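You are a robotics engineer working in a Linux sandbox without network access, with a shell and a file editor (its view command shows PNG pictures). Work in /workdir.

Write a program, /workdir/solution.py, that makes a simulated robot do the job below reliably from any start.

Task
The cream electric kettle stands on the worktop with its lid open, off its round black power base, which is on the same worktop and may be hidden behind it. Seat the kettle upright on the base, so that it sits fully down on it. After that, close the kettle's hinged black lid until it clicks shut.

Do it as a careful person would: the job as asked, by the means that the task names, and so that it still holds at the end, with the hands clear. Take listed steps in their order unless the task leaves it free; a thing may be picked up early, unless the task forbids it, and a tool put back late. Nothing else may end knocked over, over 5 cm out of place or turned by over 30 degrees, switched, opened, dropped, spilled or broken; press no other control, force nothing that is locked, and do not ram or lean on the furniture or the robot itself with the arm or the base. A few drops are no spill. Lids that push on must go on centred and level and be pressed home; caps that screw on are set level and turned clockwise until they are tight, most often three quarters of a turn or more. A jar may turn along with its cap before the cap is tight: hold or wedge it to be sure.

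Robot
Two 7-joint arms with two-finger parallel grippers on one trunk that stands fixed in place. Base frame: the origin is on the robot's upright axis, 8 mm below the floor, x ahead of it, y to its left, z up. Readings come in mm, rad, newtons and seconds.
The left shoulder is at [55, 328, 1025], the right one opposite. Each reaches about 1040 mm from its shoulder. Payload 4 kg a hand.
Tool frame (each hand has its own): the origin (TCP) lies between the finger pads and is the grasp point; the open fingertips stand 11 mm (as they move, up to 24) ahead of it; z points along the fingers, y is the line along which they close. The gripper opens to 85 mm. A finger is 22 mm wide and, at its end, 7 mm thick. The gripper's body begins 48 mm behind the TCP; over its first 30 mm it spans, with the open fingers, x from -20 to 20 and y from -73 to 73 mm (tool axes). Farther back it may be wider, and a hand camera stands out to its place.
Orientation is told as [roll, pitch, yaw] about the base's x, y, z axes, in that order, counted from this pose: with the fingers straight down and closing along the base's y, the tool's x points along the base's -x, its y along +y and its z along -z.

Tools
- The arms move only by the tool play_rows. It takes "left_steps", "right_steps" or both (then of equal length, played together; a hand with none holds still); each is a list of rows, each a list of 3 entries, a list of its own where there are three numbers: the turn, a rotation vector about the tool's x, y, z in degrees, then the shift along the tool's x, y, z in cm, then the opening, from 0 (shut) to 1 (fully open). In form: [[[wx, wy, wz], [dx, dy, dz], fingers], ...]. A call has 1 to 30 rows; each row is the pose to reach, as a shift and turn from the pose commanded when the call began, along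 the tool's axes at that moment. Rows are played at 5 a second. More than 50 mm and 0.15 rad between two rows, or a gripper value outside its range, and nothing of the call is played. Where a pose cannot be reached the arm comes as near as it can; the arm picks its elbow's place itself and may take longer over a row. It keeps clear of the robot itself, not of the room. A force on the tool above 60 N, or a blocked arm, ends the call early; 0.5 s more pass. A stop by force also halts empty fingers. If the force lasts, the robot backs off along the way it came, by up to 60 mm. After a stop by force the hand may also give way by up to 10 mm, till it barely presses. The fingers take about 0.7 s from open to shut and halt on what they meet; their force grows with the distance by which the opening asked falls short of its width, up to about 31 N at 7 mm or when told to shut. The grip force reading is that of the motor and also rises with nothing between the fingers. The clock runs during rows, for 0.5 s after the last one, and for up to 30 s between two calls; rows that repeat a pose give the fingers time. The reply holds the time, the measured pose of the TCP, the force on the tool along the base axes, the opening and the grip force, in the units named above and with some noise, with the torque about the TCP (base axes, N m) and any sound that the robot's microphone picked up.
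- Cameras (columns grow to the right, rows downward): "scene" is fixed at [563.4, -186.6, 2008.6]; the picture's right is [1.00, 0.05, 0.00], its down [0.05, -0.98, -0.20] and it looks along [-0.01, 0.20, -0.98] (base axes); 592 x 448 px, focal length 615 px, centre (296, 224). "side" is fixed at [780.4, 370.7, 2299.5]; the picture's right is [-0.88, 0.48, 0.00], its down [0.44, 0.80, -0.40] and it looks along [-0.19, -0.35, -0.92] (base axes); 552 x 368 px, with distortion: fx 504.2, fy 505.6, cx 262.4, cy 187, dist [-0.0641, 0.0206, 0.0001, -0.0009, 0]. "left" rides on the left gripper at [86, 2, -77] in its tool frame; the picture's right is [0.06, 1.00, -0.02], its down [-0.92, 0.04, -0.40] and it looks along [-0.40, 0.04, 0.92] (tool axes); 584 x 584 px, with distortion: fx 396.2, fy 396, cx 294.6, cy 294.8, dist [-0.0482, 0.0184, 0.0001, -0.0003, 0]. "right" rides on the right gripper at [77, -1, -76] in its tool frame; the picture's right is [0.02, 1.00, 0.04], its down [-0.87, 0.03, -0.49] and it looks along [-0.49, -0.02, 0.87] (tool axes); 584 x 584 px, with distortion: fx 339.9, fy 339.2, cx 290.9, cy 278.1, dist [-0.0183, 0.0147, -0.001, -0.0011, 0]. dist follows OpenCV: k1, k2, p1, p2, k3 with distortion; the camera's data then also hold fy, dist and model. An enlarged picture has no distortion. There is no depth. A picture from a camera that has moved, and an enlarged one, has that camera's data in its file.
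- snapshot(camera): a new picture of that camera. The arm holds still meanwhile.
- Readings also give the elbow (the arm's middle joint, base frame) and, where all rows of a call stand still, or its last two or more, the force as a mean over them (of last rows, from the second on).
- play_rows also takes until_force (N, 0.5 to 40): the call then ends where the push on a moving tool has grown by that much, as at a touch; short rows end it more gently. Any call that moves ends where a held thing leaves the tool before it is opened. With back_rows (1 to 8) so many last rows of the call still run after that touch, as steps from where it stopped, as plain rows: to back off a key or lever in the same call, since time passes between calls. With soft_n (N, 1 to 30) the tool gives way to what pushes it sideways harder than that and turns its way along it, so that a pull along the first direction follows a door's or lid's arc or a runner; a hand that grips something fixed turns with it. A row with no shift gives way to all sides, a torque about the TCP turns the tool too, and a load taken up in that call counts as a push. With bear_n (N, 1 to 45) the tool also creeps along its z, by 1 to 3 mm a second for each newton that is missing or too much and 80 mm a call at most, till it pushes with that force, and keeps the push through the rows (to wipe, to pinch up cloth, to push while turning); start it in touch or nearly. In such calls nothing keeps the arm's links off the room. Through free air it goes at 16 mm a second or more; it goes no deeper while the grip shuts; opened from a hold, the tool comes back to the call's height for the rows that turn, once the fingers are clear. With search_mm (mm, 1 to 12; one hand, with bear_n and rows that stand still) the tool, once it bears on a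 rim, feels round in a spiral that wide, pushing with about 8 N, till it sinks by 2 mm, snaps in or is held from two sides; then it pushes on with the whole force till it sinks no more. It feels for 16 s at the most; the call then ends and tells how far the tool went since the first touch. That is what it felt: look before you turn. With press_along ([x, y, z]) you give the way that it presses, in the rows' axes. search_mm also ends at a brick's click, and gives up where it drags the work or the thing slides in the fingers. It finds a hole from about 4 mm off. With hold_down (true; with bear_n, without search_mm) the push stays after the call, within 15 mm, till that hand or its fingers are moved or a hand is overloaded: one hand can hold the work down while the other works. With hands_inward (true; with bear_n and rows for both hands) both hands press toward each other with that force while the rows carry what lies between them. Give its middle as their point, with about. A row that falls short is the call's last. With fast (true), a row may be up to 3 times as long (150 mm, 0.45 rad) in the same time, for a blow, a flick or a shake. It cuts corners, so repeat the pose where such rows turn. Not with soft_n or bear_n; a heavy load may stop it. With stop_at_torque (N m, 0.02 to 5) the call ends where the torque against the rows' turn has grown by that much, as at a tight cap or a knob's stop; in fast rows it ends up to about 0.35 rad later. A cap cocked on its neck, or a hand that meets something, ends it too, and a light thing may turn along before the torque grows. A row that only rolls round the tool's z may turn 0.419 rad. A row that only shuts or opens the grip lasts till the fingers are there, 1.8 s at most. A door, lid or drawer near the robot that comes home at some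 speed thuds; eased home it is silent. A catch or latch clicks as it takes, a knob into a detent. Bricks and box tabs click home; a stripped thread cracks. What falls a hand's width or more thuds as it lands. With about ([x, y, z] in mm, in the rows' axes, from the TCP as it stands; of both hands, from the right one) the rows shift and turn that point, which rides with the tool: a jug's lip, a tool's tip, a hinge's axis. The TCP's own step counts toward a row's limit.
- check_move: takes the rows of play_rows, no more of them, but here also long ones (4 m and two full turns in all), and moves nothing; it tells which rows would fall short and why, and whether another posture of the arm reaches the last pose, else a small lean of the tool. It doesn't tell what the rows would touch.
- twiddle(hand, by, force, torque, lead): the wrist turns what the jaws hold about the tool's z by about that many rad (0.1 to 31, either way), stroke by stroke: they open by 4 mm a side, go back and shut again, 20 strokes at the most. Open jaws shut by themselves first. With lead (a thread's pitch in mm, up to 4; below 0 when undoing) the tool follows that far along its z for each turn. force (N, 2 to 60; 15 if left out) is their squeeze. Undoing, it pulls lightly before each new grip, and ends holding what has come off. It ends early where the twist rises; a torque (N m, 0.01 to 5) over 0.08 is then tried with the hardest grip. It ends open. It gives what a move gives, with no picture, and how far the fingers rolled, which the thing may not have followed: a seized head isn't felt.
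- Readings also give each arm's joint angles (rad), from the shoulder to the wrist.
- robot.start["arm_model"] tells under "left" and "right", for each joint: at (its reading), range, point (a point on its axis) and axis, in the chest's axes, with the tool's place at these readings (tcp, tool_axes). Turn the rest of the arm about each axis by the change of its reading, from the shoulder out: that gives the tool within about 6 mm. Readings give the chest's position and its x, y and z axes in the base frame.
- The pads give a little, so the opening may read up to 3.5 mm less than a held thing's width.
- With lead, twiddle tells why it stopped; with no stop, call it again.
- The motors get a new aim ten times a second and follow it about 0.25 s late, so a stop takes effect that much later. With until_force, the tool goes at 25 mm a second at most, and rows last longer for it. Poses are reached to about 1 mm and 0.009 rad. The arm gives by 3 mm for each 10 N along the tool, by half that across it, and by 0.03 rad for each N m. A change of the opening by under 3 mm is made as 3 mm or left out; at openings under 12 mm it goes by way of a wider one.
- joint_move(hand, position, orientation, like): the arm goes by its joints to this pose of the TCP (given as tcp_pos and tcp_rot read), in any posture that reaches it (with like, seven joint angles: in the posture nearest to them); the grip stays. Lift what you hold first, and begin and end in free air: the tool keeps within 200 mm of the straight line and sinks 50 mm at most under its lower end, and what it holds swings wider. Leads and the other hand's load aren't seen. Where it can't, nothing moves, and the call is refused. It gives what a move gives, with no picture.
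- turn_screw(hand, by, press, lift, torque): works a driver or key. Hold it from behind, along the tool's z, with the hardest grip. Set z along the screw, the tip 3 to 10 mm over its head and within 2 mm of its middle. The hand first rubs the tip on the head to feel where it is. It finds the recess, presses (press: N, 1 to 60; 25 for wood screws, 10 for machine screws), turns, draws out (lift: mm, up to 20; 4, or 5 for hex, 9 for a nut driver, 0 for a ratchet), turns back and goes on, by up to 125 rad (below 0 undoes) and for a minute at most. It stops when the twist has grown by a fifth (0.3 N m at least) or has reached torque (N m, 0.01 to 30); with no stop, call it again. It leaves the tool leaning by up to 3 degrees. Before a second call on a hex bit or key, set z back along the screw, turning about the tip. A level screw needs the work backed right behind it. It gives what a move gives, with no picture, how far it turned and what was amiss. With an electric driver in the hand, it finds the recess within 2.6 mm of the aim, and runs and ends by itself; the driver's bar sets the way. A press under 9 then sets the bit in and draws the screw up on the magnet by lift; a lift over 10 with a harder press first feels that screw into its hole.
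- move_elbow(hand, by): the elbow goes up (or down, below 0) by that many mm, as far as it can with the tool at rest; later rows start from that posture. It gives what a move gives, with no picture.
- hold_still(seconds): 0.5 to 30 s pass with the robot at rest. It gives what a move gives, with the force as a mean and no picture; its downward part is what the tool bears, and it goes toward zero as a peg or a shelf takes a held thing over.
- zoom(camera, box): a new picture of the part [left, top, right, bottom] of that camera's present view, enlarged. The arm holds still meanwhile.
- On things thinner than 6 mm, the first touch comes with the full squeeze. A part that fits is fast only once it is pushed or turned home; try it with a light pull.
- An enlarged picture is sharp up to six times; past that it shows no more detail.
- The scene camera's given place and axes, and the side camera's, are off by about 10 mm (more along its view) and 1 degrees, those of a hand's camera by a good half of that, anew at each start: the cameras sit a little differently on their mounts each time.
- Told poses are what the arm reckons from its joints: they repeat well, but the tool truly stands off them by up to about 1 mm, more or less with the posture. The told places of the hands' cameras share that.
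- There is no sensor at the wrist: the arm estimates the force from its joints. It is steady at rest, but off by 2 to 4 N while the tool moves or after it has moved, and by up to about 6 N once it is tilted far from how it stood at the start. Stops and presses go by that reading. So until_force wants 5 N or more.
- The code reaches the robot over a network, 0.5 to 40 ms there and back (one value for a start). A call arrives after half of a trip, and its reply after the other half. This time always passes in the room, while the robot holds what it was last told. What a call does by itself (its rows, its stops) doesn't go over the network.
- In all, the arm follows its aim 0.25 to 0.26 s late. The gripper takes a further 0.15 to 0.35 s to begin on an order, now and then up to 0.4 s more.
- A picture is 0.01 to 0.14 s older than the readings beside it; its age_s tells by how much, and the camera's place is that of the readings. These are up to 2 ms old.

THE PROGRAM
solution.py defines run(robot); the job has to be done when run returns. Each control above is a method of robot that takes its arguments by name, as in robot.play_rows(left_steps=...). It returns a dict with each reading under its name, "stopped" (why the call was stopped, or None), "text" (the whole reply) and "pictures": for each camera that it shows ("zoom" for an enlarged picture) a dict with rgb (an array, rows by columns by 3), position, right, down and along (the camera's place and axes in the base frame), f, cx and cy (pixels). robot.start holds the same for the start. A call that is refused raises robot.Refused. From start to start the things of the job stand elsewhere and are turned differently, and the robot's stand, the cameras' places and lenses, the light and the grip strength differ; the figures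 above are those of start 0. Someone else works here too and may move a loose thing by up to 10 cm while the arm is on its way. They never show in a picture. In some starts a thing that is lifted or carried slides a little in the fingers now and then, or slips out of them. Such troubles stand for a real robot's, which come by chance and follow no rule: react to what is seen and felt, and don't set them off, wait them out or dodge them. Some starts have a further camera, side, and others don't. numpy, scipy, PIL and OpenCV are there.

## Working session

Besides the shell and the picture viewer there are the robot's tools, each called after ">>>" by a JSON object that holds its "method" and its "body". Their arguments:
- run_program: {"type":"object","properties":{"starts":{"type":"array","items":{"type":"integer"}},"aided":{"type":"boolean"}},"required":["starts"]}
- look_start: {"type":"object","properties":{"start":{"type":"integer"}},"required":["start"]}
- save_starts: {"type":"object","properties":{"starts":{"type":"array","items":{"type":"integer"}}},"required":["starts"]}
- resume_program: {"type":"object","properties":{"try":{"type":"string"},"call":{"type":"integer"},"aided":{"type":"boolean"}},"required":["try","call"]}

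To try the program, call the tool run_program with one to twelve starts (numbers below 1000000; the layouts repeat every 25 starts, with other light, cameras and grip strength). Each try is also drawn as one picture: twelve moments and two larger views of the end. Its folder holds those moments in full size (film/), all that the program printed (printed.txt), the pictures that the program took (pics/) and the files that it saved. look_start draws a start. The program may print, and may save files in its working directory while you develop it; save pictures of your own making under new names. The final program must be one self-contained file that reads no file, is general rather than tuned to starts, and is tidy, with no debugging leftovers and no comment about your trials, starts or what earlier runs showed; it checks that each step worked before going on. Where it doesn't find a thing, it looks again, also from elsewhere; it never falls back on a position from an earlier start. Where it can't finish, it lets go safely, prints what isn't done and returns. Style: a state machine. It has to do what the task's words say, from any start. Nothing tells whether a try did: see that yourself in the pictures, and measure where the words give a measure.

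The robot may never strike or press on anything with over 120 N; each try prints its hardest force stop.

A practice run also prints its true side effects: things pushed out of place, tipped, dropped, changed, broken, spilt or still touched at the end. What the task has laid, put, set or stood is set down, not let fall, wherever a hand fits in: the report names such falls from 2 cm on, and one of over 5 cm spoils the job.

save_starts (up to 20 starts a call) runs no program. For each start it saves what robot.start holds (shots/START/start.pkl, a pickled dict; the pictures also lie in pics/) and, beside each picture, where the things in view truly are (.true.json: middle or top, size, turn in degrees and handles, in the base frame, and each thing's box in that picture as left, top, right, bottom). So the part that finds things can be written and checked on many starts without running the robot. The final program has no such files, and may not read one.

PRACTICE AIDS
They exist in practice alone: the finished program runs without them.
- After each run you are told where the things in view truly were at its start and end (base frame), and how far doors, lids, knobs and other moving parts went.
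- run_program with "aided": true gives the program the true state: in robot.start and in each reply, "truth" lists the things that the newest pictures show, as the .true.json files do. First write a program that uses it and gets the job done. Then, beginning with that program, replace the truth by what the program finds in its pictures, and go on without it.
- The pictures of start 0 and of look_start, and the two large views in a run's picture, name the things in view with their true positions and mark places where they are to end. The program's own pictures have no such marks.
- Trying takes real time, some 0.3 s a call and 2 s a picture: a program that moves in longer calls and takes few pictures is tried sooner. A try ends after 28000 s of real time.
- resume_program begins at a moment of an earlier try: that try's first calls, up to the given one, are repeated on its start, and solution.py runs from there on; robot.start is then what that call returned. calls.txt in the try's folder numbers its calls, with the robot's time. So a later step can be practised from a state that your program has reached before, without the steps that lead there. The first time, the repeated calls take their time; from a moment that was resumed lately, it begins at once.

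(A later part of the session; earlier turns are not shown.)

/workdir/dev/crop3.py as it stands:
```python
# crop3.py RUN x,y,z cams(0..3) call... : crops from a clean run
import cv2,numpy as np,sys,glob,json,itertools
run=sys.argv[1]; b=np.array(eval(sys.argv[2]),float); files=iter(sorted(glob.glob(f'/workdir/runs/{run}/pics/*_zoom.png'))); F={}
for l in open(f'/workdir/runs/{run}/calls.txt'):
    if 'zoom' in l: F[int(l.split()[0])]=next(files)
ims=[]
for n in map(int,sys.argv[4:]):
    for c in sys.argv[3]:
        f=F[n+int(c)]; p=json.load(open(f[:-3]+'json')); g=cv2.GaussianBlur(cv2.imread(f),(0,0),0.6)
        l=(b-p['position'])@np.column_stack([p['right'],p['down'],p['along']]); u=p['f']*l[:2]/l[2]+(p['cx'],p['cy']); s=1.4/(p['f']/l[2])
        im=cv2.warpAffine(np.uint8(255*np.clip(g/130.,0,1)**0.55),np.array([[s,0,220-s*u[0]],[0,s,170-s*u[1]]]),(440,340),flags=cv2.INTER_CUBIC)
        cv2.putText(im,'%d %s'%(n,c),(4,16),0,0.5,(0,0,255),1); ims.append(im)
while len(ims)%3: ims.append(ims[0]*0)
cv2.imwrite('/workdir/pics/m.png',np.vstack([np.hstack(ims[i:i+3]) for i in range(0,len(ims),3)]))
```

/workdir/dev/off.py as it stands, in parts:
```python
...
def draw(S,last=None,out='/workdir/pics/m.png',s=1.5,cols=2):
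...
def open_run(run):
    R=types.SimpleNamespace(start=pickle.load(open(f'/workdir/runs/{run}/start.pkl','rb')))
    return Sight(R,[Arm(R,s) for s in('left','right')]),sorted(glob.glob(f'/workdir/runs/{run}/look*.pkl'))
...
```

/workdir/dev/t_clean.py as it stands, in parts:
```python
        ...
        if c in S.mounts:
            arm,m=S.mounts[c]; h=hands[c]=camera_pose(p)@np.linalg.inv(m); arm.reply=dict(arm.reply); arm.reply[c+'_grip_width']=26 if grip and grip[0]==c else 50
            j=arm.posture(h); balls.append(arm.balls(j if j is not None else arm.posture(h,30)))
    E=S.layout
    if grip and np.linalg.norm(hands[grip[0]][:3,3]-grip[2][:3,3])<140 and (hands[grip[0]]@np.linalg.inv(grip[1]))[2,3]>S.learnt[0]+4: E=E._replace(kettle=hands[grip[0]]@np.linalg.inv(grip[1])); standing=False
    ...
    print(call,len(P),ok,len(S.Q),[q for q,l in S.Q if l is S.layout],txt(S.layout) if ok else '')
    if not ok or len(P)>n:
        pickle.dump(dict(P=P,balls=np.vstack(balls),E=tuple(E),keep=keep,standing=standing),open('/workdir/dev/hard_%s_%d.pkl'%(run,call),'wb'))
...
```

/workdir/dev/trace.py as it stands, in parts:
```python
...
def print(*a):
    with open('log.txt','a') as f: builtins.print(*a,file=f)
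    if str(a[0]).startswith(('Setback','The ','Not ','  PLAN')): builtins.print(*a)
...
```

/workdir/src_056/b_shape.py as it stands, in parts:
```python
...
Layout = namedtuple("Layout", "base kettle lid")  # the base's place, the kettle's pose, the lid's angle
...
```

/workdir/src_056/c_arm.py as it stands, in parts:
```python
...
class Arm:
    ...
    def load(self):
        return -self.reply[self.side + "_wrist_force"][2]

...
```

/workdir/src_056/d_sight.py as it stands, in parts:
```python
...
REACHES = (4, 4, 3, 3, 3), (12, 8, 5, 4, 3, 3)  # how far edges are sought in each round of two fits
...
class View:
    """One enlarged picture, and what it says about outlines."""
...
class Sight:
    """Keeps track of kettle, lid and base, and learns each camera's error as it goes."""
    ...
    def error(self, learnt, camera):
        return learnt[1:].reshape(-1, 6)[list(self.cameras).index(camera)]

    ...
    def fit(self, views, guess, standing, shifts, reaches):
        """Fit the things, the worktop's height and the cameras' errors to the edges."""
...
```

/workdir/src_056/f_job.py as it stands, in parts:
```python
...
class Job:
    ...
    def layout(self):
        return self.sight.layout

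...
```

```bash
cd /workdir && sed -E 's/\[\[\([0-9, ()]*\]\]//; s/ +/ /g; s/True 1//' /tmp/b.txt | cut -c1-120
```

```text
9 3 True 2 base [ 982. -104.6 906.3] ket [640.8 -60.7 906.3] [-4.9 0. 0. ] lid 82
18 3 True 2 base [ 977.7 -108.9 901.4] ket [638.3 -63.4 901.4] [-5.2 0. 0. ] lid 82
31 3 True 2 base [ 977.7 -109.3 900.6] ket [638.9 -63.2 900.6] [-5.3 0. 0. ] lid 82
40 3 True 2 base [ 978. -109.3 900.4] ket [639.6 -63.3 900.4] [-5.3 0. 0. ] lid 82
44 6 8 base [ 978.8 -108.9 900.4] ket [728.5 -48. 900.4] [-6.3 0. 0. ] lid 82
 expected base [ 978. -109.3 900.4] ket [639.6 -63.3 900.4] [-5.3 0. 0. ] lid 82
 [(184, 243), (31, 425), (29, 198)] base [ 978.3 -109.4 900.4] ket [ 638. -106.5 900.4] [-7.6 0. 0. ] lid 89
 [(140, 237), (27, 428), (34, 196)] base [ 980.5 -110.8 900.4] ket [ 635. -110.6 900.4] [-7.6 0. 0. ] lid 91
 [(194, 257), (21, 452), (10, 133)] base [ 978.2 -109.4 900.4] ket [ 637. -107. 900.4] [-10.1 0. 0. ] lid 28
 [(157, 254), (28, 446), (8, 128)] base [ 980.1 -110.6 900.4] ket [ 635.7 -110.1 900.4] [-8.4 0. 0. ] lid 31
52 3 True 2 base [ 978.3 -109.3 900.4] ket [731. -50.3 900.4] [-7.3 0. 0. ] lid 81
56 3 True 2 base [ 978.3 -109.3 900.4] ket [730.8 -50.1 900.4] [-7.2 0. 0. ] lid 82
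60 3 True 2 base [ 978.3 -109.3 900.5] ket [730.5 -50.1 900.5] [-7. 0. 0.] lid 82
66 3 False 20 [] 
 expected base [ 978.3 -109.3 900.5] ket [730.5 -50.1 900.5] [-7. 0. 0.] lid 82
 [(194, 251), (114, 273), (20, 97)] base [ 978.3 -109.4 900.5] ket [744.8 -50. 900.5] [-5.5 0. 0. ] lid 84
 [(192, 251), (111, 271), (19, 95)] base [ 978.4 -109.4 900.5] ket [744.3 -50. 900.5] [-6.7 0. 0. ] lid 83
 [(194, 253), (121, 264), (45, 104)] base [ 978.3 -109.4 900.5] ket [744.9 -50.1 900.5] [-4.8 0. 0. ] lid 75
 [(191, 250), (111, 267), (47, 106)] base [ 978.3 -109.4 900.5] ket [743.9 -50.2 900.5] [-6.9 0. 0. ] lid 76
70 3 True 2 base [ 978.1 -109.3 900.5] ket [746.9 -38.1 900.5] [3.3 0. 0. ] lid 81
74 3 True 2 base [ 978. -109.2 900.5] ket [695.1 -47.3 926.4] [39. -1.3 -0.3] lid 81
78 3 True 4 base [ 978.1 -109.1 900.5] ket [643.2 -43.8 910.9] [83.2 -8.3 0.4] lid 3
82 3 True 4 base [ 978. -109. 900.5] ket [643.5 -36.8 904.1] [83.7 -2.8 0.2] lid 3
86 3 True 4 base [ 977.9 -108.9 900.5] ket [643.1 -51.6 910.6] [75.7 -3.4 0.6] lid 3
90 3 True 4 base [ 977.9 -108.8 900.5] ket [640.4 -60.5 899.9] [74.8 0. -0.1] lid 3
97 3 True 4 base [ 977.8 -109. 900.5] ket [640. -61.2 900.4] [74.7 0.1 -0.1] lid 3
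110 3 True 4 base [ 977.6 -109.2 900.3] ket [639.6 -60.5 899.7] [74.5 -0. 0. ] lid 3
114 3 True 4 base [ 977.5 -108.8 900.3] ket [639.2 -60.3 900. ] [74.5 0. 0.1] lid 3
118 3 True 4 base [ 977.4 -108.7 900.2] ket [639.6 -60.2 900.1] [74.6 -0. 0. ] lid 3
122 3 True 4 base [ 977.3 -108.6 900.1] ket [639.5 -60.2 900.2] [74.6 0. 0. ] lid 3
126 3 True 4 base [ 977.3 -108.5 900.1] ket [639.6 -60.5 899.8] [74.5 0.1 0. ] lid 3
133 3 True 4 base [ 977.5 -108.4 900.1] ket [639.2 -61.6 911.3] [73.8 0.4 -0.1] lid 3
137 3 True 4 base [ 977.5 -108.4 900.1] ket [638.3 -62.8 938.8] [73.8 0.6 -0.1] lid 3
141 3 True 4 base [ 977.7 -108.5 900.1] ket [700.7 -79.9 937.6] [86.2 0. 0.3] lid 3
145 3 True 4 base [ 977.7 -108.5 900.1] ket [764.1 -97.8 937.2] [98.5 0.5 -0.2] lid 3
149 3 True 4 base [ 977.8 -108.5 900.1] ket [ 828.8 -118.5 938.5] [109.2 0.5 -1.6] lid 3
153 3 True 4 base [ 977.8 -108.4 900.2] ket [ 888.5 -130.1 937.2] [122.9 0.2 0.4] lid 3
162 3 True 4 base [ 977.7 -108.2 900.2] ket [ 933.7 -115. 933.2] [123.2 -2.8 -1.1] lid 3
166 3 True 4 base [ 977.7 -108.4 900.2] ket [ 932.3 -115.3 937.5] [123.1 -0.2 0.2] lid 3
170 3 True 4 base [ 977.8 -108.5 900.2] ket [970.4 -95.5 930.4] [121.2 -5.3 -1.6] lid 3
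174 3 True 4 base [ 978.3 -108.6 900.2] ket [970.8 -92.4 934.2] [121. -0.8 -0.6] lid 3
178 3 True 4 base [ 978.1 -108.8 900.1] ket [ 976. -104.8 935.5] [123.2 -1.6 0.1] lid 3
182 3 True 4 base [ 978.2 -109. 900.1] ket [ 978.6 -106.3 935.7] [123.2 -0.5 -0.2] lid 3
186 3 True 4 base [ 978.2 -108.8 900.1] ket [ 977. -107.6 917.6] [122.9 -0.4 -0.1] lid 3
193 3 True 4 base [ 978.4 -109.1 900. ] ket [ 978.2 -111. 917.2] [123. 0.2 0.1] lid 3
203 3 True 4 base [ 977.7 -108.7 900.1] ket [ 978.4 -111.2 916.6] [123. 0.2 0.1] lid 3
207 3 True 4 base [ 977.5 -108.4 900.2] ket [ 978.4 -111. 916.3] [123. 0.2 0.1] lid 3
211 3 True 4 base [ 977.3 -108.2 900.1] ket [ 978.4 -110.9 915.9] [123. 0.1 0.1] lid 3
215 3 True 4 base [ 977.4 -108.1 900.1] ket [ 978.3 -110.9 916.1] [123. 0.2 0.1] lid 3
222 3 True 4 base [ 977.3 -108.1 900.1] ket [ 978.2 -110.9 916. ] [123. 0.1 0.1] lid 0
227 3 True 4 base [ 977.3 -108.3 900.2] ket [ 978.2 -110.9 916.3] [123. 0.2 0.1] lid 0
231 3 True 4 base [ 977.4 -108.1 900.2] ket [ 978.2 -110.8 916.1] [123. 0.1 0.1] lid 0
235 3 True 4 base [ 977.5 -108.1 900.3] ket [ 978.2 -110.7 916.5] [123. 0.1 0.1] lid 0
239 3 True 4 base [ 977.9 -108.4 900.3] ket [ 978.3 -110.8 916.7] [123. 0.1 0.1] lid 0
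243 3 True 4 base [ 978.2 -108.6 900.3] ket [ 978.2 -110.7 917. ] [123. 0.2 0.1] lid 0
247 3 True 4 base [ 978.5 -108.7 900.3] ket [ 978.2 -110.6 917.1] [123. 0.1 0.1] lid 0
254 3 True 4 base [ 978.4 -108.6 900.3] ket [ 978.5 -110.9 916.9] [122.3 0.2 0. ] lid 0
258 3 True 4 base [ 978.3 -108.5 900.2] ket [ 979.5 -111.1 916.9] [121.1 0.2 0. ] lid 0
262 3 True 4 base [ 978.2 -108.4 900.2] ket [ 979.4 -112. 916.7] [120.1 0.2 -0. ] lid 0
266 3 True 4 base [ 978.4 -108.4 900.2] ket [ 980.6 -111.5 916.8] [119. 0.2 0. ] lid 0
270 3 True 4 base [ 978.4 -108.6 900.2] ket [ 980.5 -112.2 916.8] [118.1 0.3 -0. ] lid 0
274 3 True 4 base [ 978.2 -108.4 900.2] ket [ 981.3 -111.8 916.7] [117.1 0.3 -0. ] lid 0
278 3 True 4 base [ 978.1 -108.2 900.2] ket [ 981. -112.1 916.8] [116.3 0.2 0.2] lid 0
282 3 True 4 base [ 978. -108.1 900.3] ket [ 981.8 -111.6 916.3] [115.2 -0. 0.1] lid 0
286 3 True 4 base [ 978.1 -108.2 900.3] ket [ 980.6 -112.6 917.3] [114.6 0.3 0.7] lid 0
290 3 True 4 base [ 978.1 -108.1 900.3] ket [ 981. -112. 916.3] [113.8 -0. 0.2] lid 0
294 3 True 4 base [ 978. -108. 900.4] ket [ 980.3 -113.1 916.6] [113. 0.5 0.2] lid 0
298 3 True 4 base [ 977.9 -107.9 900.4] ket [ 981.9 -112. 916.2] [112.3 0.1 0.2] lid 0
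302 3 True 4 base [ 977.9 -107.9 900.4] ket [ 975.2 -105.1 920.9] [112.7 -3.1 1.4] lid 0
306 3 True 4 base [ 978.2 -108.1 900.4] ket [ 976.1 -104.3 916.5] [112.2 0.2 0.1] lid 0
310 3 True 4 base [ 978.2 -108.1 900.4] ket [ 974.5 -105.8 917.8] [111.9 0.4 0.9] lid 0
314 3 True 4 base [ 978.1 -108. 900.5] ket [ 975.6 -105.9 916.4] [111.2 -0.1 0.3] lid 0
318 3 True 4 base [ 978.1 -108.1 900.5] ket [ 974.2 -106.2 917.2] [110.7 0.4 0.6] lid 0
322 3 True 4 base [ 978.1 -108. 900.5] ket [ 974.4 -105.5 916.7] [110.2 0. 0.4] lid -0
326 3 True 4 base [ 978.2 -108. 900.5] ket [ 972.8 -107. 917.5] [109.7 0.4 0.8] lid -0
336 3 True 20 base [ 978.1 -107.9 900.5] ket [772.4 -71.1 900.3] [122.1 0. 0.1] lid -0
345 3 True 4 base [ 977.5 -106.8 900.6] ket [772.1 -70. 900.3] [122.1 0. 0. ] lid -0
354 3 True 4 base [ 977.3 -108.1 900.7] ket [771.2 -71.4 900.9] [121.9 0.1 0.2] lid 0
367 3 True 4 base [ 976.9 -108.5 900.3] ket [771.2 -71.6 901. ] [122. 0. 0.1] lid -0
377 3 True 4 base [ 976.6 -108.6 900.4] ket [770.9 -71.6 900.6] [122. 0. 0.1] lid 0
381 3 True 4 base [ 976.7 -108.6 900.4] ket [770.9 -71.4 900.3] [122. -0. 0.1] lid 0
385 3 True 4 base [ 976.7 -108.6 900.4] ket [770.7 -71.2 900.6] [122. -0.1 0.1] lid 0
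389 3 True 4 base [ 976.6 -108.5 900.4] ket [771. -71.4 900.4] [122. 0. 0.1] lid 0
393 3 True 4 base [ 976.5 -108.4 900.5] ket [770.8 -71.4 900.7] [122.1 -0. 0.1] lid -0
400 3 True 4 base [ 976.5 -108.3 900.5] ket [773.6 -74. 914.7] [121.6 1. -0.3] lid 0
404 3 True 4 base [ 976.5 -108.3 900.5] ket [774.9 -74.1 936.8] [121.6 0.3 -0.2] lid 0
408 3 True 4 base [ 976.4 -108.5 900.5] ket [ 831.8 -101.5 939.2] [122.1 0. -0.2] lid -0
412 3 True 4 base [ 976.4 -108.4 900.5] ket [ 890.2 -132.7 936.4] [122.4 0.3 -0.9] lid 0
420 3 True 4 base [ 976.2 -108.3 900.5] ket [ 934.3 -122.5 938.4] [122.7 0.1 -0.2] lid 0
424 3 True 4 base [ 976.3 -108.5 900.5] ket [ 976.2 -107.7 937. ] [122.7 0.1 -0.2] lid 0
428 3 True 4 base [ 976.5 -108.4 900.5] ket [ 977.2 -107.8 916.6] [123.2 0.2 0. ] lid 0
435 3 True 4 base [ 976.3 -108.2 900.4] ket [ 977.3 -107.8 916.5] [123.3 0.1 0. ] lid 0
448 3 True 4 base [ 976.1 -108. 900.3] ket [ 977.3 -107.7 916.4] [123.3 0.2 0. ] lid 0
```

```bash
cd /workdir && export OMP_NUM_THREADS=1 && grep -v zoom runs/056_start739228/calls.txt | awk '$1>184 && $1<262' | tr '\n' ';'; echo; cat src/d_sight.py
```

```text
185 293.0 s play_rows;189 296.1 s play_rows;190 298.4 s play_rows;191 300.0 s play_rows;192 304.8 s play_rows;196 307.1 s joint_move;197 308.5 s joint_move;198 309.8 s joint_move;199 311.1 s joint_move;200 312.5 s joint_move;201 314.4 s play_rows;202 316.2 s joint_move;206 318.6 s joint_move;210 321.1 s joint_move;214 323.9 s joint_move;218 327.7 s play_rows;219 330.6 s play_rows;220 333.5 s play_rows;221 335.1 s play_rows;225 339.0 s play_rows;226 340.8 s joint_move;230 343.3 s joint_move;234 345.7 s joint_move;238 348.4 s joint_move;242 352.1 s play_rows;246 355.4 s play_rows;250 357.8 s play_rows;251 359.5 s play_rows;252 361.1 s play_rows;253 362.7 s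 play_rows;257 365.5 s play_rows;261 367.8 s play_rows;
# ------------------------------------------------------------------- sight

USUAL_WORKTOP = 908.0  # 90 cm over the floor; the pictures give the true height
SEARCH_SPACE = [(430, 1090), (-300, 300), (0, 290)]
SEARCH_TILES = [(x, y) for x in (600, 900) for y in (-150, 150)]
TILE = 300.0
BEARINGS = 12
REACHES = (4, 4, 3, 3, 3), (12, 8, 5, 4, 3, 3)  # how far edges are sought in each round of two fits
STRONG_EDGE, WEAK_EDGE = 0.16, 0.035  # steps in light at dark pieces and at pale ones
STEPS = np.linspace(0, 2 * STRONG_EDGE, 256)
# How much a step of each size speaks for or against a pale outline, and a dark one.
VOTES = np.array([0.5 * (np.minimum(STEPS / (2 * WEAK_EDGE), 1) - 0.6), STEPS / STEPS[-1] - 0.35])
LEAST_POINTS, LEAST_SHARES = 20, np.array([0.45, 0.55, 0.4])  # of an outline that must meet an edge

# A chord of the seat: the bearing and distance of its middle from the base's, and how plainly it shows.
Cord = namedtuple("Cord", "bearing distance plainness")
Fit = namedtuple("Fit", "layout learnt doubt borne_out score")
# Points on an outline: the corners that each lies between, its share of the way, its piece,
# the picture's direction from dark to light, and whether a dark piece lies on one side.
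Outline = namedtuple("Outline", "ends share piece normal dark")


def chosen(outline, keep):
    return Outline(*[column[keep] for column in outline])


def spots(outline, corners):
    first, second = corners[outline.ends.T]
    return first + outline.share[:, None] * (second - first)


def nudge(change):
    """The pose that a shift and a rotation vector make."""
    pose = np.eye(4)
    pose[:3, :3], pose[:3, 3] = Rotation.from_rotvec(np.radians(change[3:])).as_matrix(), change[:3]
    return pose


def camera_pose(picture):
    pose = frame(picture["position"])
    axes = np.column_stack([picture["right"], picture["down"], picture["along"]])
    pose[:3, :3] = Rotation.from_matrix(axes).as_matrix()
    return pose


class View:
    """One enlarged picture, and what it says about outlines."""

    def __init__(self, camera, picture, error, robot_balls, middle):
        self.camera, self.told = camera, camera_pose(picture)
        self.pose = self.told @ nudge(error)
        self.focal, self.centre = picture["f"], np.array([picture["cx"], picture["cy"]]) - 0.5
        self.scale = self.focal / np.linalg.norm(middle - self.pose[:3, 3])
        grey = cv2.GaussianBlur(np.mean(picture["rgb"], axis=2, dtype=np.float32), (0, 0), 0.8)
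        self.light = np.sqrt((grey + 4) / np.float32(np.percentile(grey, 85) + 4))
        self.size = np.array(grey.shape[::-1])
        self.clear = self.past(robot_balls)
        self.edges = self.edge_maps()

    def project(self, points):
        local = (points - self.pose[:3, 3]) @ self.pose[:3, :3]
        depth = np.maximum(local[..., 2], 1.0)
        return self.centre + self.focal * local[..., :2] / depth[..., None], depth

    def rays(self, pixels):
        return np.insert((pixels - self.centre) / self.focal, 2, 1.0, axis=-1) @ self.pose[:3, :3].T

    def cells(self, pixels):
        """Rows and columns of pixels; those outside the picture go to its rim."""
        whole = np.clip(np.rint(pixels), 0, self.size - 1).astype(int)
        return whole[..., 1], whole[..., 0]

    def past(self, balls):
        """A mask of the pixels that look past all these balls, less the picture's rim."""
        grid = np.stack(np.meshgrid(*[np.arange(1.5, n, 4) for n in self.size]), axis=-1)
        toward, radius = balls[:, :3] - self.pose[:3, 3], balls[:, 3] + 3
        grazing = np.sum(toward ** 2, axis=1) - radius ** 2
        hidden = np.any(unit(self.rays(grid)) @ toward[grazing > 0].T > np.sqrt(grazing[grazing > 0]), axis=-1)
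        clear = cv2.resize(np.uint8(~hidden), tuple(self.size.tolist()), interpolation=cv2.INTER_NEAREST)
        return np.pad(clear[4:-4, 4:-4], 4)

    def edge_maps(self):
        """For each bearing and pixel, the greatest step in light near it, as an index of STEPS."""
        light = cv2.GaussianBlur(self.light, (0, 0), 1.0)
        slopes = [cv2.Sobel(light, cv2.CV_32F, *order, scale=0.5) for order in ((1, 0), (0, 1))]
        step, bearing = cv2.cartToPolar(*slopes)
        step = cv2.convertScaleAbs(step, alpha=1 / STEPS[1])
        width = 2 * int(np.clip(round(4 * self.scale), 1, 8)) + 1
        disc = cv2.getStructuringElement(cv2.MORPH_ELLIPSE, (width, width))
        return np.array([cv2.blur(cv2.dilate(step * (np.cos(bearing - turn) > 0.92), disc), (3, 3))
                         for turn in np.arange(BEARINGS, dtype=np.float32) * 2 * np.pi / BEARINGS])

    def streaks(self):
        """A mask of the pixels on or beside something as thin as a cord."""
        grey = np.uint8(np.minimum(250 * self.light, 255))
        fine, coarse = cv2.GaussianBlur(grey, (0, 0), 0.8 * self.scale), cv2.medianBlur(grey, int(12 * self.scale) | 1)
        return cv2.dilate(cv2.absdiff(fine, coarse), np.ones((int(4 * self.scale) + 1,) * 2)) > 5

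    def outline(self, shapes, layout, owners, spacing):
        """Points where these things should show an edge, as far as they do not hide each other."""
        corners = shapes.placed(layout)
        pixels, depth = self.project(corners)
        ends, shares = [np.empty((0, 2), int)], [np.empty(0)]
        for piece in np.flatnonzero(np.isin(shapes.owner, owners) & (shapes.shade != VAGUE)):
            own = np.flatnonzero(shapes.piece == piece)
            if depth[own].min() > 20:
                hull = own[cv2.convexHull(np.float32(pixels[own]), returnPoints=False).ravel()]
                sides = np.column_stack([hull, np.roll(hull, -1)])
                lengths = np.linalg.norm(pixels[sides[:, 1]] - pixels[hull], axis=1) * depth[hull] / self.focal
                run = np.append(0, np.cumsum(lengths))
                marks = np.interp(np.arange(spacing / 2, run[-1] - 0.01, spacing), run, np.arange(len(run)))
                ends.append(sides[marks.astype(int)])
                shares.append(marks % 1)
        ends = np.vstack(ends)
        outward = unit(pixels[ends[:, 1]] - pixels[ends[:, 0]])[:, ::-1] * (1, -1)
        line = Outline(ends, np.concatenate(shares), shapes.piece[ends[:, 0]], outward, None)
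        at, far = self.project(spots(line, corners))
        beside = self.rays(at + outward * (1.5 * self.focal / far)[:, None])
        piece, hit = shapes.first_hit(layout, owners, self.pose[:3, 3], beside)
        inner, outer = shapes.shade[line.piece], np.where(np.isfinite(hit), shapes.shade[piece], PALE)
        line = line._replace(normal=outward * outer[:, None], dark=inner != outer)
        return chosen(line, (hit > far - 2) & (outer != VAGUE) & (np.maximum(inner, outer) == PALE))

    def support(self, line, points):
        """How well the picture bears out an outline, for each set of places of its points."""
        bearing = np.rint(np.arctan2(line.normal[:, 1], line.normal[:, 0]) / (2 * np.pi) * BEARINGS).astype(int)
        rows, columns = self.cells(self.project(points)[0])
        either_way = bearing, np.where(line.dark, bearing, bearing + BEARINGS // 2)
        step = np.maximum(*[self.edges[way % BEARINGS, rows, columns] for way in either_way])
        return np.sum(VOTES[line.dark.astype(int), step] * self.clear[rows, columns], axis=-1)

    def nearest_edges(self, line, points, reach):
        """The pixel of the edge within reach of each point, and whether there is one."""
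        at, far = self.project(points)
        across = line.normal * (self.focal / far)[:, None]
        marks = np.arange(-reach - 2, reach + 2.1, 0.5)
        light = 0
        for aside in (-1.2, 0, 1.2):
            path = (at + aside * across[:, ::-1] * (1, -1))[:, None] + marks[:, None] * across[:, None]
            light = light + map_coordinates(self.light, [path[..., 1], path[..., 0]], order=1, mode="nearest") / 3
        step = gaussian_filter1d(light, 1.2, axis=1, order=1, mode="nearest") * 7
        step = np.where(line.dark[:, None], step / STRONG_EDGE, np.abs(step) / WEAK_EDGE)
        before, here, after = step[:, 3:-5], step[:, 4:-4], step[:, 5:-3]
        peaks = (here >= before) & (here > after) & (here > 0.5)
        worth = peaks * np.minimum(here, 3.0) * (1 - 0.6 * (marks[4:-4] / reach) ** 2)
        best = np.arange(len(at)), worth.argmax(axis=1)
        fine = (after - before)[best] / np.maximum(2 * (2 * here - before - after)[best], 1e-6)
        found = peaks[best]
        return at + (found * (marks[4:-4][best[1]] + 0.5 * fine))[:, None] * across, found


class Sight:
    """Keeps track of kettle, lid and base, and learns each camera's error as it goes."""

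    def __init__(self, robot, arms):
        self.robot, self.arms, self.shapes = robot, arms, Shapes()
        self.cameras = dict(robot.start["pictures"])
        self.mounts = {arm.side: (arm, np.linalg.inv(arm.pose) @ camera_pose(self.cameras[arm.side]))
                       for arm in arms}
        spread = [[3.5] * 3 + [0.4] * 3 if camera in self.mounts else [8, 8, 14] + [0.8] * 3
                  for camera in self.cameras]
        drift = [[0.5] * 3 + [0.05] * 3 if camera in self.mounts else [0.1] * 3 + [0.01] * 3
                 for camera in self.cameras]
        # What is learnt: the worktop's height, then six numbers for each camera.
        self.learnt = np.append(USUAL_WORKTOP, np.zeros(6 * len(self.cameras)))
        self.doubt = np.diag(np.append(25.0, spread) ** 2)
        self.drift = np.diag(np.append(0.1, drift) ** 2)
        self.layout = self.first = self.last_views = self.cord = None

    def error(self, learnt, camera):
        return learnt[1:].reshape(-1, 6)[list(self.cameras).index(camera)]

    def correct(self, views, learnt):
        for view in views:
            view.pose = view.told @ nudge(self.error(learnt, view.camera))

    def views(self, region):
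        """An enlarged picture of these points from each camera that faces them."""
        balls, views = np.vstack([arm.balls() for arm in self.arms]), []
        for camera, picture in self.cameras.items():
            arm, mount = self.mounts.get(camera, (None, None))
            local = apply(np.linalg.inv(arm.pose @ mount if arm else camera_pose(picture)), region)
            pixels = picture["f"] * local[:, :2] / np.maximum(local[:, 2:], 1.0) + (picture["cx"], picture["cy"])
            low, high = np.clip([pixels.min(axis=0) - 12, pixels.max(axis=0) + 12], 0, picture["rgb"].shape[1::-1])
            if np.all(high - low > 30) and local[:, 2].max() > 0:
                shot = self.robot.zoom(camera=camera, box=[int(edge) for edge in (*low, *high)])
                views.append(View(camera, shot["pictures"]["zoom"], self.error(self.learnt, camera),
                                  balls, region.mean(axis=0)))
        return views

    def sweep(self, views, guesses, owners):
        """Slide each guess over its tile; give the best, its shift, and each view's own further shift."""
        marks = np.arange(-TILE / 2 - 18, TILE / 2 + 19, 8)
        shifts = np.stack(np.meshgrid(marks, marks, 0.0), axis=-1)
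        slack = 3 if self.layout is None else 1
        best = (-np.inf,)
        for guess in guesses:
            corners, sheets = self.shapes.placed(guess), []
            for view in views:
                line = view.outline(self.shapes, guess, owners, 14.0)
                sheets.append(view.support(line, spots(line, corners) + shifts))
            total = sum(maximum_filter(sheet, 2 * slack + 1) + 0.1 * sheet for sheet in sheets)
            if total.max() > best[0]:
                best = total.max(), guess, shifts.reshape(-1, 3)[total.argmax()], sheets
        _, guess, shift, sheets = best
        further = shifts.reshape(-1, 3) - shift
        near = np.abs(further).max(axis=1) <= 8 * slack + 1
        return guess, shift, [further[near][sheet.ravel()[near].argmax()] for sheet in sheets]

    def search(self, views, expected, lid):
        """A rough layout from no knowledge but that the things are in front of the robot."""
        height = self.learnt[0]
        guesses = [Layout(np.zeros(3), frame((x, y, height), yaw), lid)
                   for x, y in SEARCH_TILES for yaw in range(0, 360, 12)]
        layout, shift, kettle_shifts = self.sweep(views, guesses + [expected] * bool(expected), (KETTLE, LID))
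        layout = layout._replace(kettle=shifted(layout.kettle, shift))
        guesses = [layout._replace(base=np.array([x, y, height])) for x, y in SEARCH_TILES]
        layout, shift, base_shifts = self.sweep(views, guesses, (BASE,))
        return layout._replace(base=layout.base + shift), np.stack([base_shifts, kettle_shifts, kettle_shifts], 1)

    def jiggle(self, views, guess):
        """Shift and tilt the kettle to where the pictures bear it out best."""
        choices = np.array(list(itertools.product((0, -1, 1), repeat=6))) * np.repeat([1, 0.5], 3)
        for stride in (10, 7, 7, 4, 4, 2):
            middle = guess.kettle @ frame((30, 0, 140))
            moves = middle @ np.array([nudge(stride * choice) for choice in choices]) @ np.linalg.inv(middle)
            corners, total = self.shapes.placed(guess), 0
            for view in views:
                line = view.outline(self.shapes, guess, (BASE, KETTLE, LID), 10.0)
                line = chosen(line, self.shapes.owner[line.piece] != BASE)
                points = spots(line, corners) @ moves[:, :3, :3].transpose(0, 2, 1) + moves[:, None, :3, 3]
                total = total + view.support(line, points)
            guess = guess._replace(kettle=moves[np.argmax(total)] @ guess.kettle)
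        return guess

    def guesses(self, views, expected):
        """Layouts near the expected one; in a hand the kettle may have swung about its handle's top bar."""
        yield self.jiggle(views, expected)
        yield expected
        for yaw in (18, -18):
            yield self.jiggle(views, expected._replace(kettle=expected.kettle @ frame(TOP_BAR, yaw) @ frame(-TOP_BAR)))

    def lid_support(self, views, layout):
        corners, total, count = self.shapes.placed(layout), 0, 1
        for view in views:
            line = view.outline(self.shapes, layout, (KETTLE, LID), 6.0)
            line = chosen(line, self.shapes.owner[line.piece] == LID)
            total, count = total + view.support(line, spots(line, corners)), count + len(line.piece)
        return total / count

    def match(self, view, layout, reach, shifts=np.zeros((3, 3))):
        """The outline points that a view shows, the edge found for each, and whether one was."""
        line = view.outline(self.shapes, layout, (BASE, KETTLE, LID), 4.0)
        points = spots(line, self.shapes.placed(layout)) + shifts[self.shapes.owner[line.piece]]
        shown = view.clear[view.cells(view.project(points)[0])] > 0
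        line = chosen(line, shown)
        return (line, *view.nearest_edges(line, points[shown], reach))

    def misses(self, views, matches, layout):
        """How far each outline point lies from its edge."""
        corners, misses = self.shapes.placed(layout), []
        for view, (line, edge, _) in zip(views, matches):
            at, far = view.project(spots(line, corners))
            misses.append(np.sum((at - edge) * line.normal, axis=1) * far / view.focal)
        return np.concatenate(misses)

    def fit(self, views, guess, standing, shifts, reaches):
        """Fit the things, the worktop's height and the cameras' errors to the edges."""
        def unpack(state):
            self.correct(views, state[9:])
            kettle = guess.kettle @ nudge(state[2:8])
            if standing:
                kettle = frame((*kettle[:2, 3], state[9]), angles(kettle)[0])
            return Layout(np.append(guess.base[:2] + state[:2], state[9]), kettle, guess.lid + state[8])

        state = prior = np.append(np.zeros(9), self.learnt)
        firmness = np.linalg.inv(block_diag(np.diag([20.0 ** 2] * 8 + [4.0 ** 2]), self.doubt + self.drift))
        shifts = np.zeros((len(views), 3, 3)) if shifts is None else shifts
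        for reach in reaches:
            layout = unpack(state)
            matches = [self.match(view, layout, reach, shift) for view, shift in zip(views, shifts)]
            shifts = np.zeros_like(shifts)
            trust = np.concatenate([found * np.where(line.dark, 0.4, 0.05) for line, _, found in matches])
            miss = self.misses(views, matches, layout)
            slopes = np.array([(self.misses(views, matches, unpack(state + change)) - miss) / 0.01
                               for change in 0.01 * np.eye(len(state))])
            weight = trust
            for _ in range(6):
                normal = (slopes * weight) @ slopes.T + firmness
                change = np.linalg.solve(normal, firmness @ (prior - state) - (slopes * weight) @ miss)
                weight = trust / (1 + ((miss + change @ slopes) / (0.25 * reach)) ** 2)
            state = state + change
        layout = unpack(state)
        close = (trust > 0) & (np.abs(self.misses(views, matches, layout)) < 1.5)
        owner = np.concatenate([np.where(line.dark, self.shapes.owner[line.piece], -1) for line, _, _ in matches])
        counts = np.array([(close[owner == thing].sum(), np.sum(owner == thing)) for thing in (BASE, KETTLE, LID)])
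        borne_out = counts[:, 0] >= np.maximum(LEAST_POINTS, LEAST_SHARES * counts[:, 1])
        return Fit(layout, state[9:], np.linalg.inv(normal)[9:, 9:], borne_out, np.sum(counts @ (1, -0.5)))

    def settle(self, views, guess, standing, shifts=None):
        """Refine a guess, and keep it if the pictures bear out every thing."""
        def best_fit(lid):
            fits = [self.fit(views, guess._replace(lid=lid), standing, shifts, reaches) for reaches in REACHES]
            return max(fits, key=lambda fit: fit.score)

        # The dark mouth looks much like a lid that is down, so the upright lid is tried first.
        fit = best_fit(LID_OPEN)
        if not fit.borne_out[LID]:
            fit = best_fit(max(np.arange(LID_RESTING, LID_OPEN + 6, 6),
                               key=lambda angle: self.lid_support(views, fit.layout._replace(lid=angle))))
        if fit.borne_out.all():
            self.layout, self.learnt, self.doubt = fit[:3]
            self.first, self.last_views = self.first or fit.layout, views
        self.correct(views, self.learnt)
        return fit.borne_out.all()

    def look(self, expected, standing):
        """Find the things where they are expected or else anywhere; tell whether they were found."""
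        if expected:
            corners = self.shapes.placed(expected._replace(lid=LID_OPEN))
            views = self.views(np.vstack([corners + shift for shift in 25 * np.vstack([np.eye(3), -np.eye(3)])]))
            for guess in self.guesses(views, expected) if views else ():
                if self.settle(views, guess, standing):
                    return True
        views = self.views(np.array(list(itertools.product(*SEARCH_SPACE))) + self.learnt[0] * UP)
        for lid in (LID_OPEN, LID_RESTING) if views else ():
            guess, shifts = self.search(views, expected, lid)
            if self.layout:
                guess, shifts = self.jiggle(views, guess), None
            if self.settle(views, guess, standing, shifts):
                return True
        return False

    def likeliest_cord(self, views):
        """The line across the seat on which these views agree best that a cord lies there."""
        self.correct(views, self.learnt)
        base, bearings, distances = self.layout.base, np.arange(0, 360, 4), np.arange(0, 67, 3)
        chords = np.stack(np.meshgrid(distances, np.arange(-64, 65, 8), np.arange(22, 47, 5), indexing="ij"), -1)
        points = np.array([apply(frame(base, bearing), chords) for bearing in bearings])
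        shown, streaked = 1.0, 0.0
        for view in views:
            eye, cells = view.pose[:3, 3], view.cells(view.project(points)[0])
            behind = eye + (points - eye) * (base[2] + SEAT_HEIGHT - eye[2]) / (points - eye)[..., 2:]
            clear = (view.clear & view.past(kettle_balls(self.layout)))[cells]
            clear = clear * (np.linalg.norm((behind - base)[..., :2], axis=-1) < 70)
            shown, streaked = shown + clear, streaked + clear * view.streaks()[cells]
        inside = np.linalg.norm(chords[:, :, 0, :2], axis=-1) < 70
        plainness = np.sum((streaked / shown).max(axis=-1) * inside, axis=-1) / (inside.sum(axis=-1) + 6)
        turn, out = np.unravel_index(plainness.argmax(), plainness.shape)
        return Cord(bearings[turn], distances[out], plainness.max())
```

```bash
cd /workdir && export OMP_NUM_THREADS=1 && sed -e 's/^    E=S.layout$/    E=S.layout; standing=standing and call<62\n    if call==66: E=E._replace(kettle=shifted(E.kettle,(0,0,12)))/' -e "s/if grip and grip\[0\]==c else 50/if grip and grip[0]==c else (0 if 200<call<224 and np.linalg.norm(h[:3,3]-S.layout.base)<450 else 50)/" -e "s/if not ok or len(P)>n:/if not ok or len(P)>n or call in (215,222):/" dev/t_clean.py > dev/t_clean2.py && python3 dev/t_clean2.py 056_start739228 ../shots/739228 228 | sed -E 's/ +/ /g' | awk '$1>=66 || /^ /' | cut -c1-170 | tail -n +6 | awk 'NR<8 || NR>26'
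```

```text
66 3 True 2 [[(194, 257), (212, 284), (92, 107)]] base [ 978.3 -109.3 900.5] ket [745. -50.8 905.4] [-6.9 -3.7 0.4] lid 82
70 3 True 2 [[(231, 309), (224, 279), (96, 107)]] base [ 978.2 -109.3 900.5] ket [746.6 -37.5 901.7] [3.3 0.1 0.3] lid 81
74 3 True 2 [[(260, 329), (206, 249), (102, 122)]] base [ 978. -109.1 900.5] ket [695.1 -47.1 926.7] [39. -1.2 -0.2] lid 81
78 3 True 4 [[(251, 323), (168, 231), (96, 109)]] base [ 978.2 -109. 900.5] ket [643.2 -43.6 911.1] [83.2 -8.4 0.4] lid 3
82 3 True 4 [[(260, 322), (140, 216), (92, 102)]] base [ 978.1 -108.9 900.5] ket [643.5 -36.6 904.3] [83.7 -2.9 0.2] lid 3
86 3 True 4 [[(258, 322), (145, 213), (92, 102)]] base [ 978. -108.8 900.5] ket [643.1 -51.5 910.7] [75.7 -3.4 0.6] lid 3
90 3 True 4 [[(264, 329), (137, 209), (93, 101)]] base [ 978. -108.7 900.5] ket [640.4 -60.3 900. ] [74.7 0. -0.1] lid 3
193 3 True 4 [[(119, 153), (399, 408), (105, 123)]] base [ 978.5 -109.2 900. ] ket [ 978.2 -111. 917.3] [123. 0.2 0.1] lid 3
203 3 True 4 [[(143, 168), (373, 382), (131, 158)]] base [ 977.7 -108.7 900.1] ket [ 978.3 -111.2 916.5] [123. 0.2 0.1] lid 3
207 3 True 4 [[(138, 171), (371, 381), (126, 147)]] base [ 977.6 -108.4 900.2] ket [ 978.4 -111. 916.3] [123. 0.2 0.1] lid 3
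211 3 True 4 [[(118, 146), (308, 320), (128, 147)]] base [ 977.4 -108.1 900.1] ket [ 978.3 -110.9 915.9] [123. 0.2 0.1] lid 3
215 3 True 4 [[(115, 142), (276, 283), (57, 78)]] base [ 981.5 -111.2 900. ] ket [ 977.7 -110.5 919.9] [123. 0.3 0. ] lid 3
 expected base [ 977.4 -108.1 900.1] ket [ 978.3 -110.9 915.9] [123. 0.2 0.1] lid 3
 [(107, 136), (269, 274), (14, 119)] base [ 977.4 -108.1 900.1] ket [ 978.2 -110.7 915.8] [123.1 -0.2 0.1] lid 84
 [(115, 136), (273, 279), (17, 121)] base [ 981.7 -111.3 900. ] ket [ 977.5 -110.2 919.4] [123. -0.3 0.1] lid 82
 [(113, 142), (272, 279), (60, 80)] base [ 977.4 -108.1 900.1] ket [ 978.3 -110.8 916.1] [123. 0.2 0.1] lid 3
 [(115, 142), (276, 283), (57, 78)] base [ 981.5 -111.2 900. ] ket [ 977.7 -110.5 919.9] [123. 0.3 0. ] lid 3
222 3 True 4 [[(113, 140), (273, 283), (62, 74)]] base [ 981.9 -111.6 899.9] ket [ 977.4 -110.6 920.4] [123. 0.3 -0. ] lid -0
 expected base [ 981.5 -111.2 900. ] ket [ 977.7 -110.5 919.9] [123. 0.3 0. ] lid 3
 [(110, 132), (269, 275), (12, 123)] base [ 982.2 -111.5 899.9] ket [ 977.5 -110.3 920.6] [123.1 0.1 0.1] lid 84
 [(109, 133), (271, 277), (12, 121)] base [ 982.2 -111.6 900. ] ket [ 977.4 -110.2 920.4] [123. -0.2 0.1] lid 80
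 [(113, 140), (273, 283), (62, 74)] base [ 981.9 -111.6 899.9] ket [ 977.4 -110.6 920.4] [123. 0.3 -0. ] lid -0
 [(112, 139), (272, 283), (62, 74)] base [ 981.9 -111.6 899.9] ket [ 977.4 -110.6 920.4] [123. 0.3 -0. ] lid -0
227 3 True 4 [[(122, 149), (281, 290), (110, 123)]] base [ 982. -111.4 899.8] ket [ 977.4 -110.5 920.5] [123. 0.3 0. ] lid -1
```

```bash
cd /workdir && export OMP_NUM_THREADS=1 && cat > dev/t_chi.py <<'E'
exec(open('/workdir/dev/off.py').read())
S,_=open_run('../shots/739228'); d=pickle.load(open('dev/hard_056_start739228_215.pkl','rb'))
S.learnt,S.doubt,L=d['keep']; S.layout=E=Layout(*L)
views=[View(c,p,S.error(S.learnt,c),d['balls'],E.kettle[:3,3]+(0,0,100)) for c,p in zip(S.cameras,d['P'])]
print(list(S.cameras)); np.set_printoptions(precision=2)
print('sd',np.sqrt(np.diag(S.doubt)))
_m=Sight.match; ms=[]
def match(s,*a): ms.append(_m(s,*a)); return ms[-1]
Sight.match=match
for i,r in enumerate(REACHES):
    f=S.fit(views,E,False,None,r); c=f.learnt-S.learnt
    print(f.score,f.layout.base,f.layout.kettle[:3,3],'chi',c@np.linalg.inv(S.doubt+S.drift)@c,c)
    draw(S,(views,ms[-3:],f.layout),'/tmp/m%d.png'%i,0.9,3)
cv2.imwrite('pics/m.png',np.vstack([cv2.imread('/tmp/m%d.png'%i) for i in (0,1)]))
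E
python3 dev/t_chi.py
```

```text
['scene', 'right', 'left']
sd [0.44 0.83 0.91 0.6  0.06 0.05 0.05 0.76 0.78 1.07 0.13 0.13 0.12 1.2  1.35 1.08 0.1  0.08 0.1 ]
194.0 [ 977.37 -108.09  900.07] [ 978.33 -110.85  916.09] chi 0.06209488734245798 [ 0.01 -0.02 -0.   -0.02  0.    0.   -0.   -0.01  0.02 -0.    0.    0.    0.    0.04  0.08  0.14  0.02 -0.   -0.  ]
197.5 [ 981.54 -111.2   899.96] [ 977.72 -110.54  919.88] chi 10.76242837478149 [-0.1   0.02 -0.02 -0.03  0.    0.01 -0.   -0.12 -0.12 -0.02 -0.   -0.   -0.   -0.25 -0.98 -0.24  0.13 -0.01  0.02]
```

View /workdir/pics/m.png

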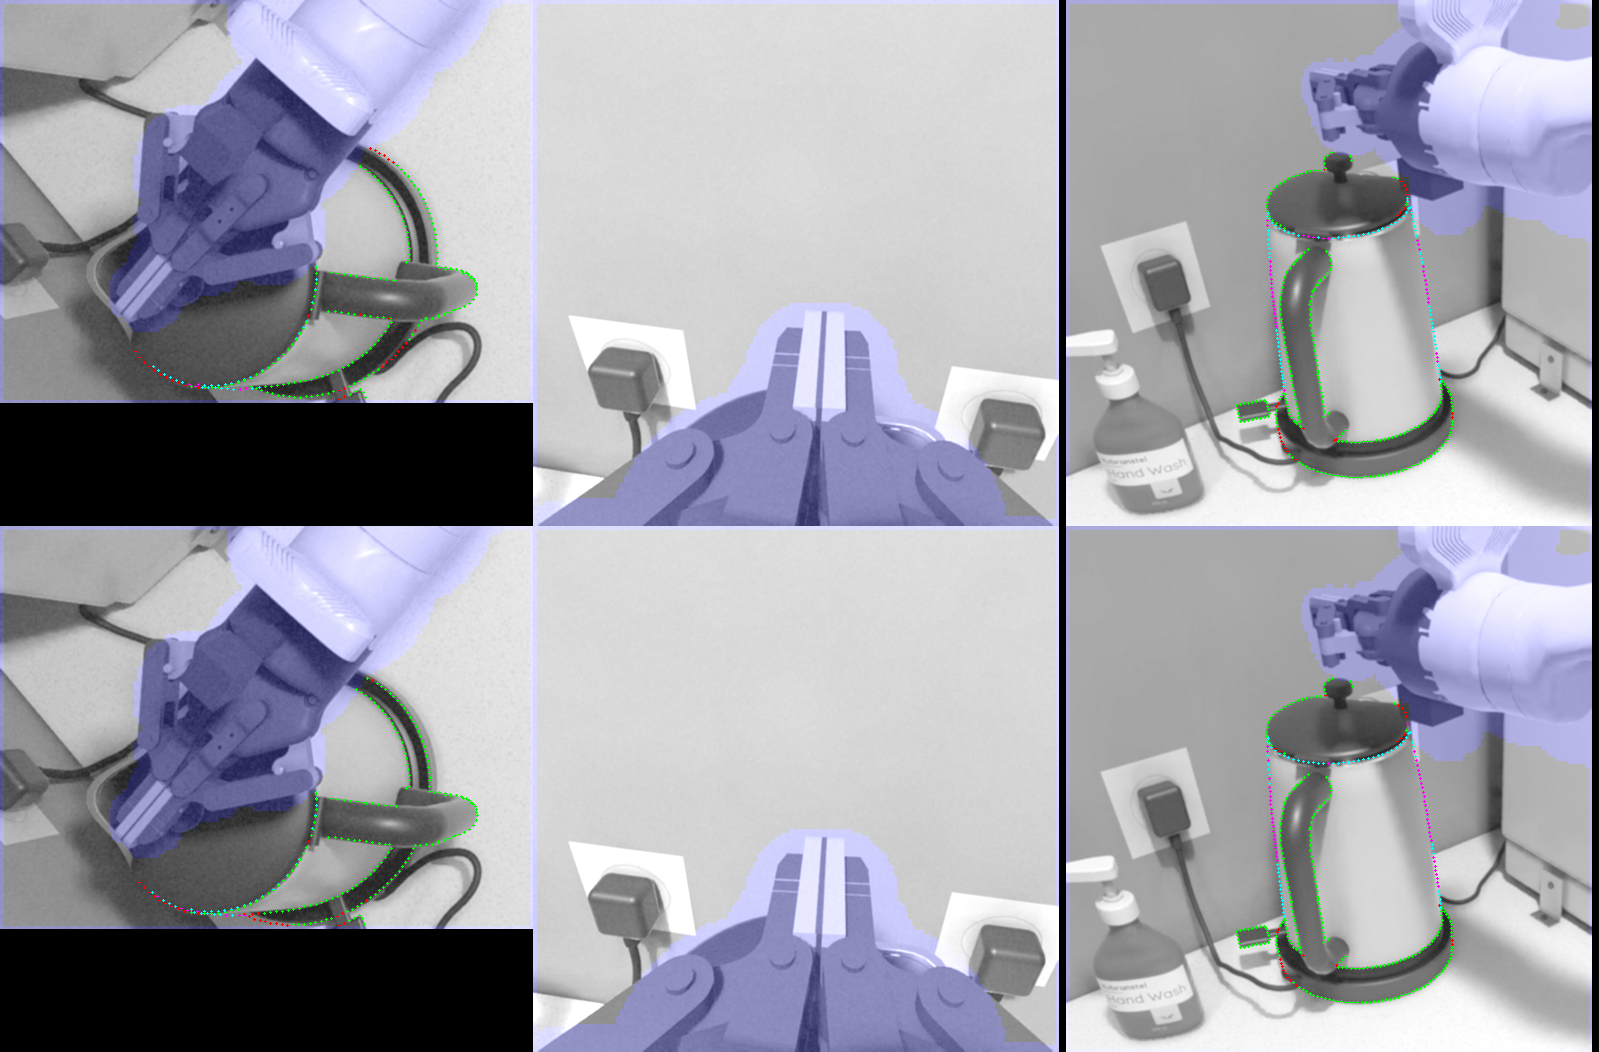

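```bash
cd /workdir && python3 dev/crop3.py 056_start664513 880,110,945 013 138 199 210 && grep -v zoom runs/056_start664513/calls.txt | awk '$1>190 && $1<225' | tr '\n' ';'; grep -il "side effect" -r runs/020_start17 --include=*.txt | head; cat runs/020_start17/printed.txt
```

```text
193 240.2 s play_rows;198 242.4 s play_rows;203 245.5 s play_rows;204 250.9 s play_rows;205 254.3 s play_rows;206 256.9 s play_rows;207 259.2 s play_rows;208 260.8 s play_rows;209 265.6 s play_rows;218 279.0 s joint_move;219 280.4 s joint_move;220 281.7 s joint_move;221 283.1 s joint_move;222 284.9 s joint_move;223 287.0 s joint_move;224 289.8 s joint_move;Setback in clear_cord: the cord does not give way
The kettle is seated on its base.
The lid is shut.
```

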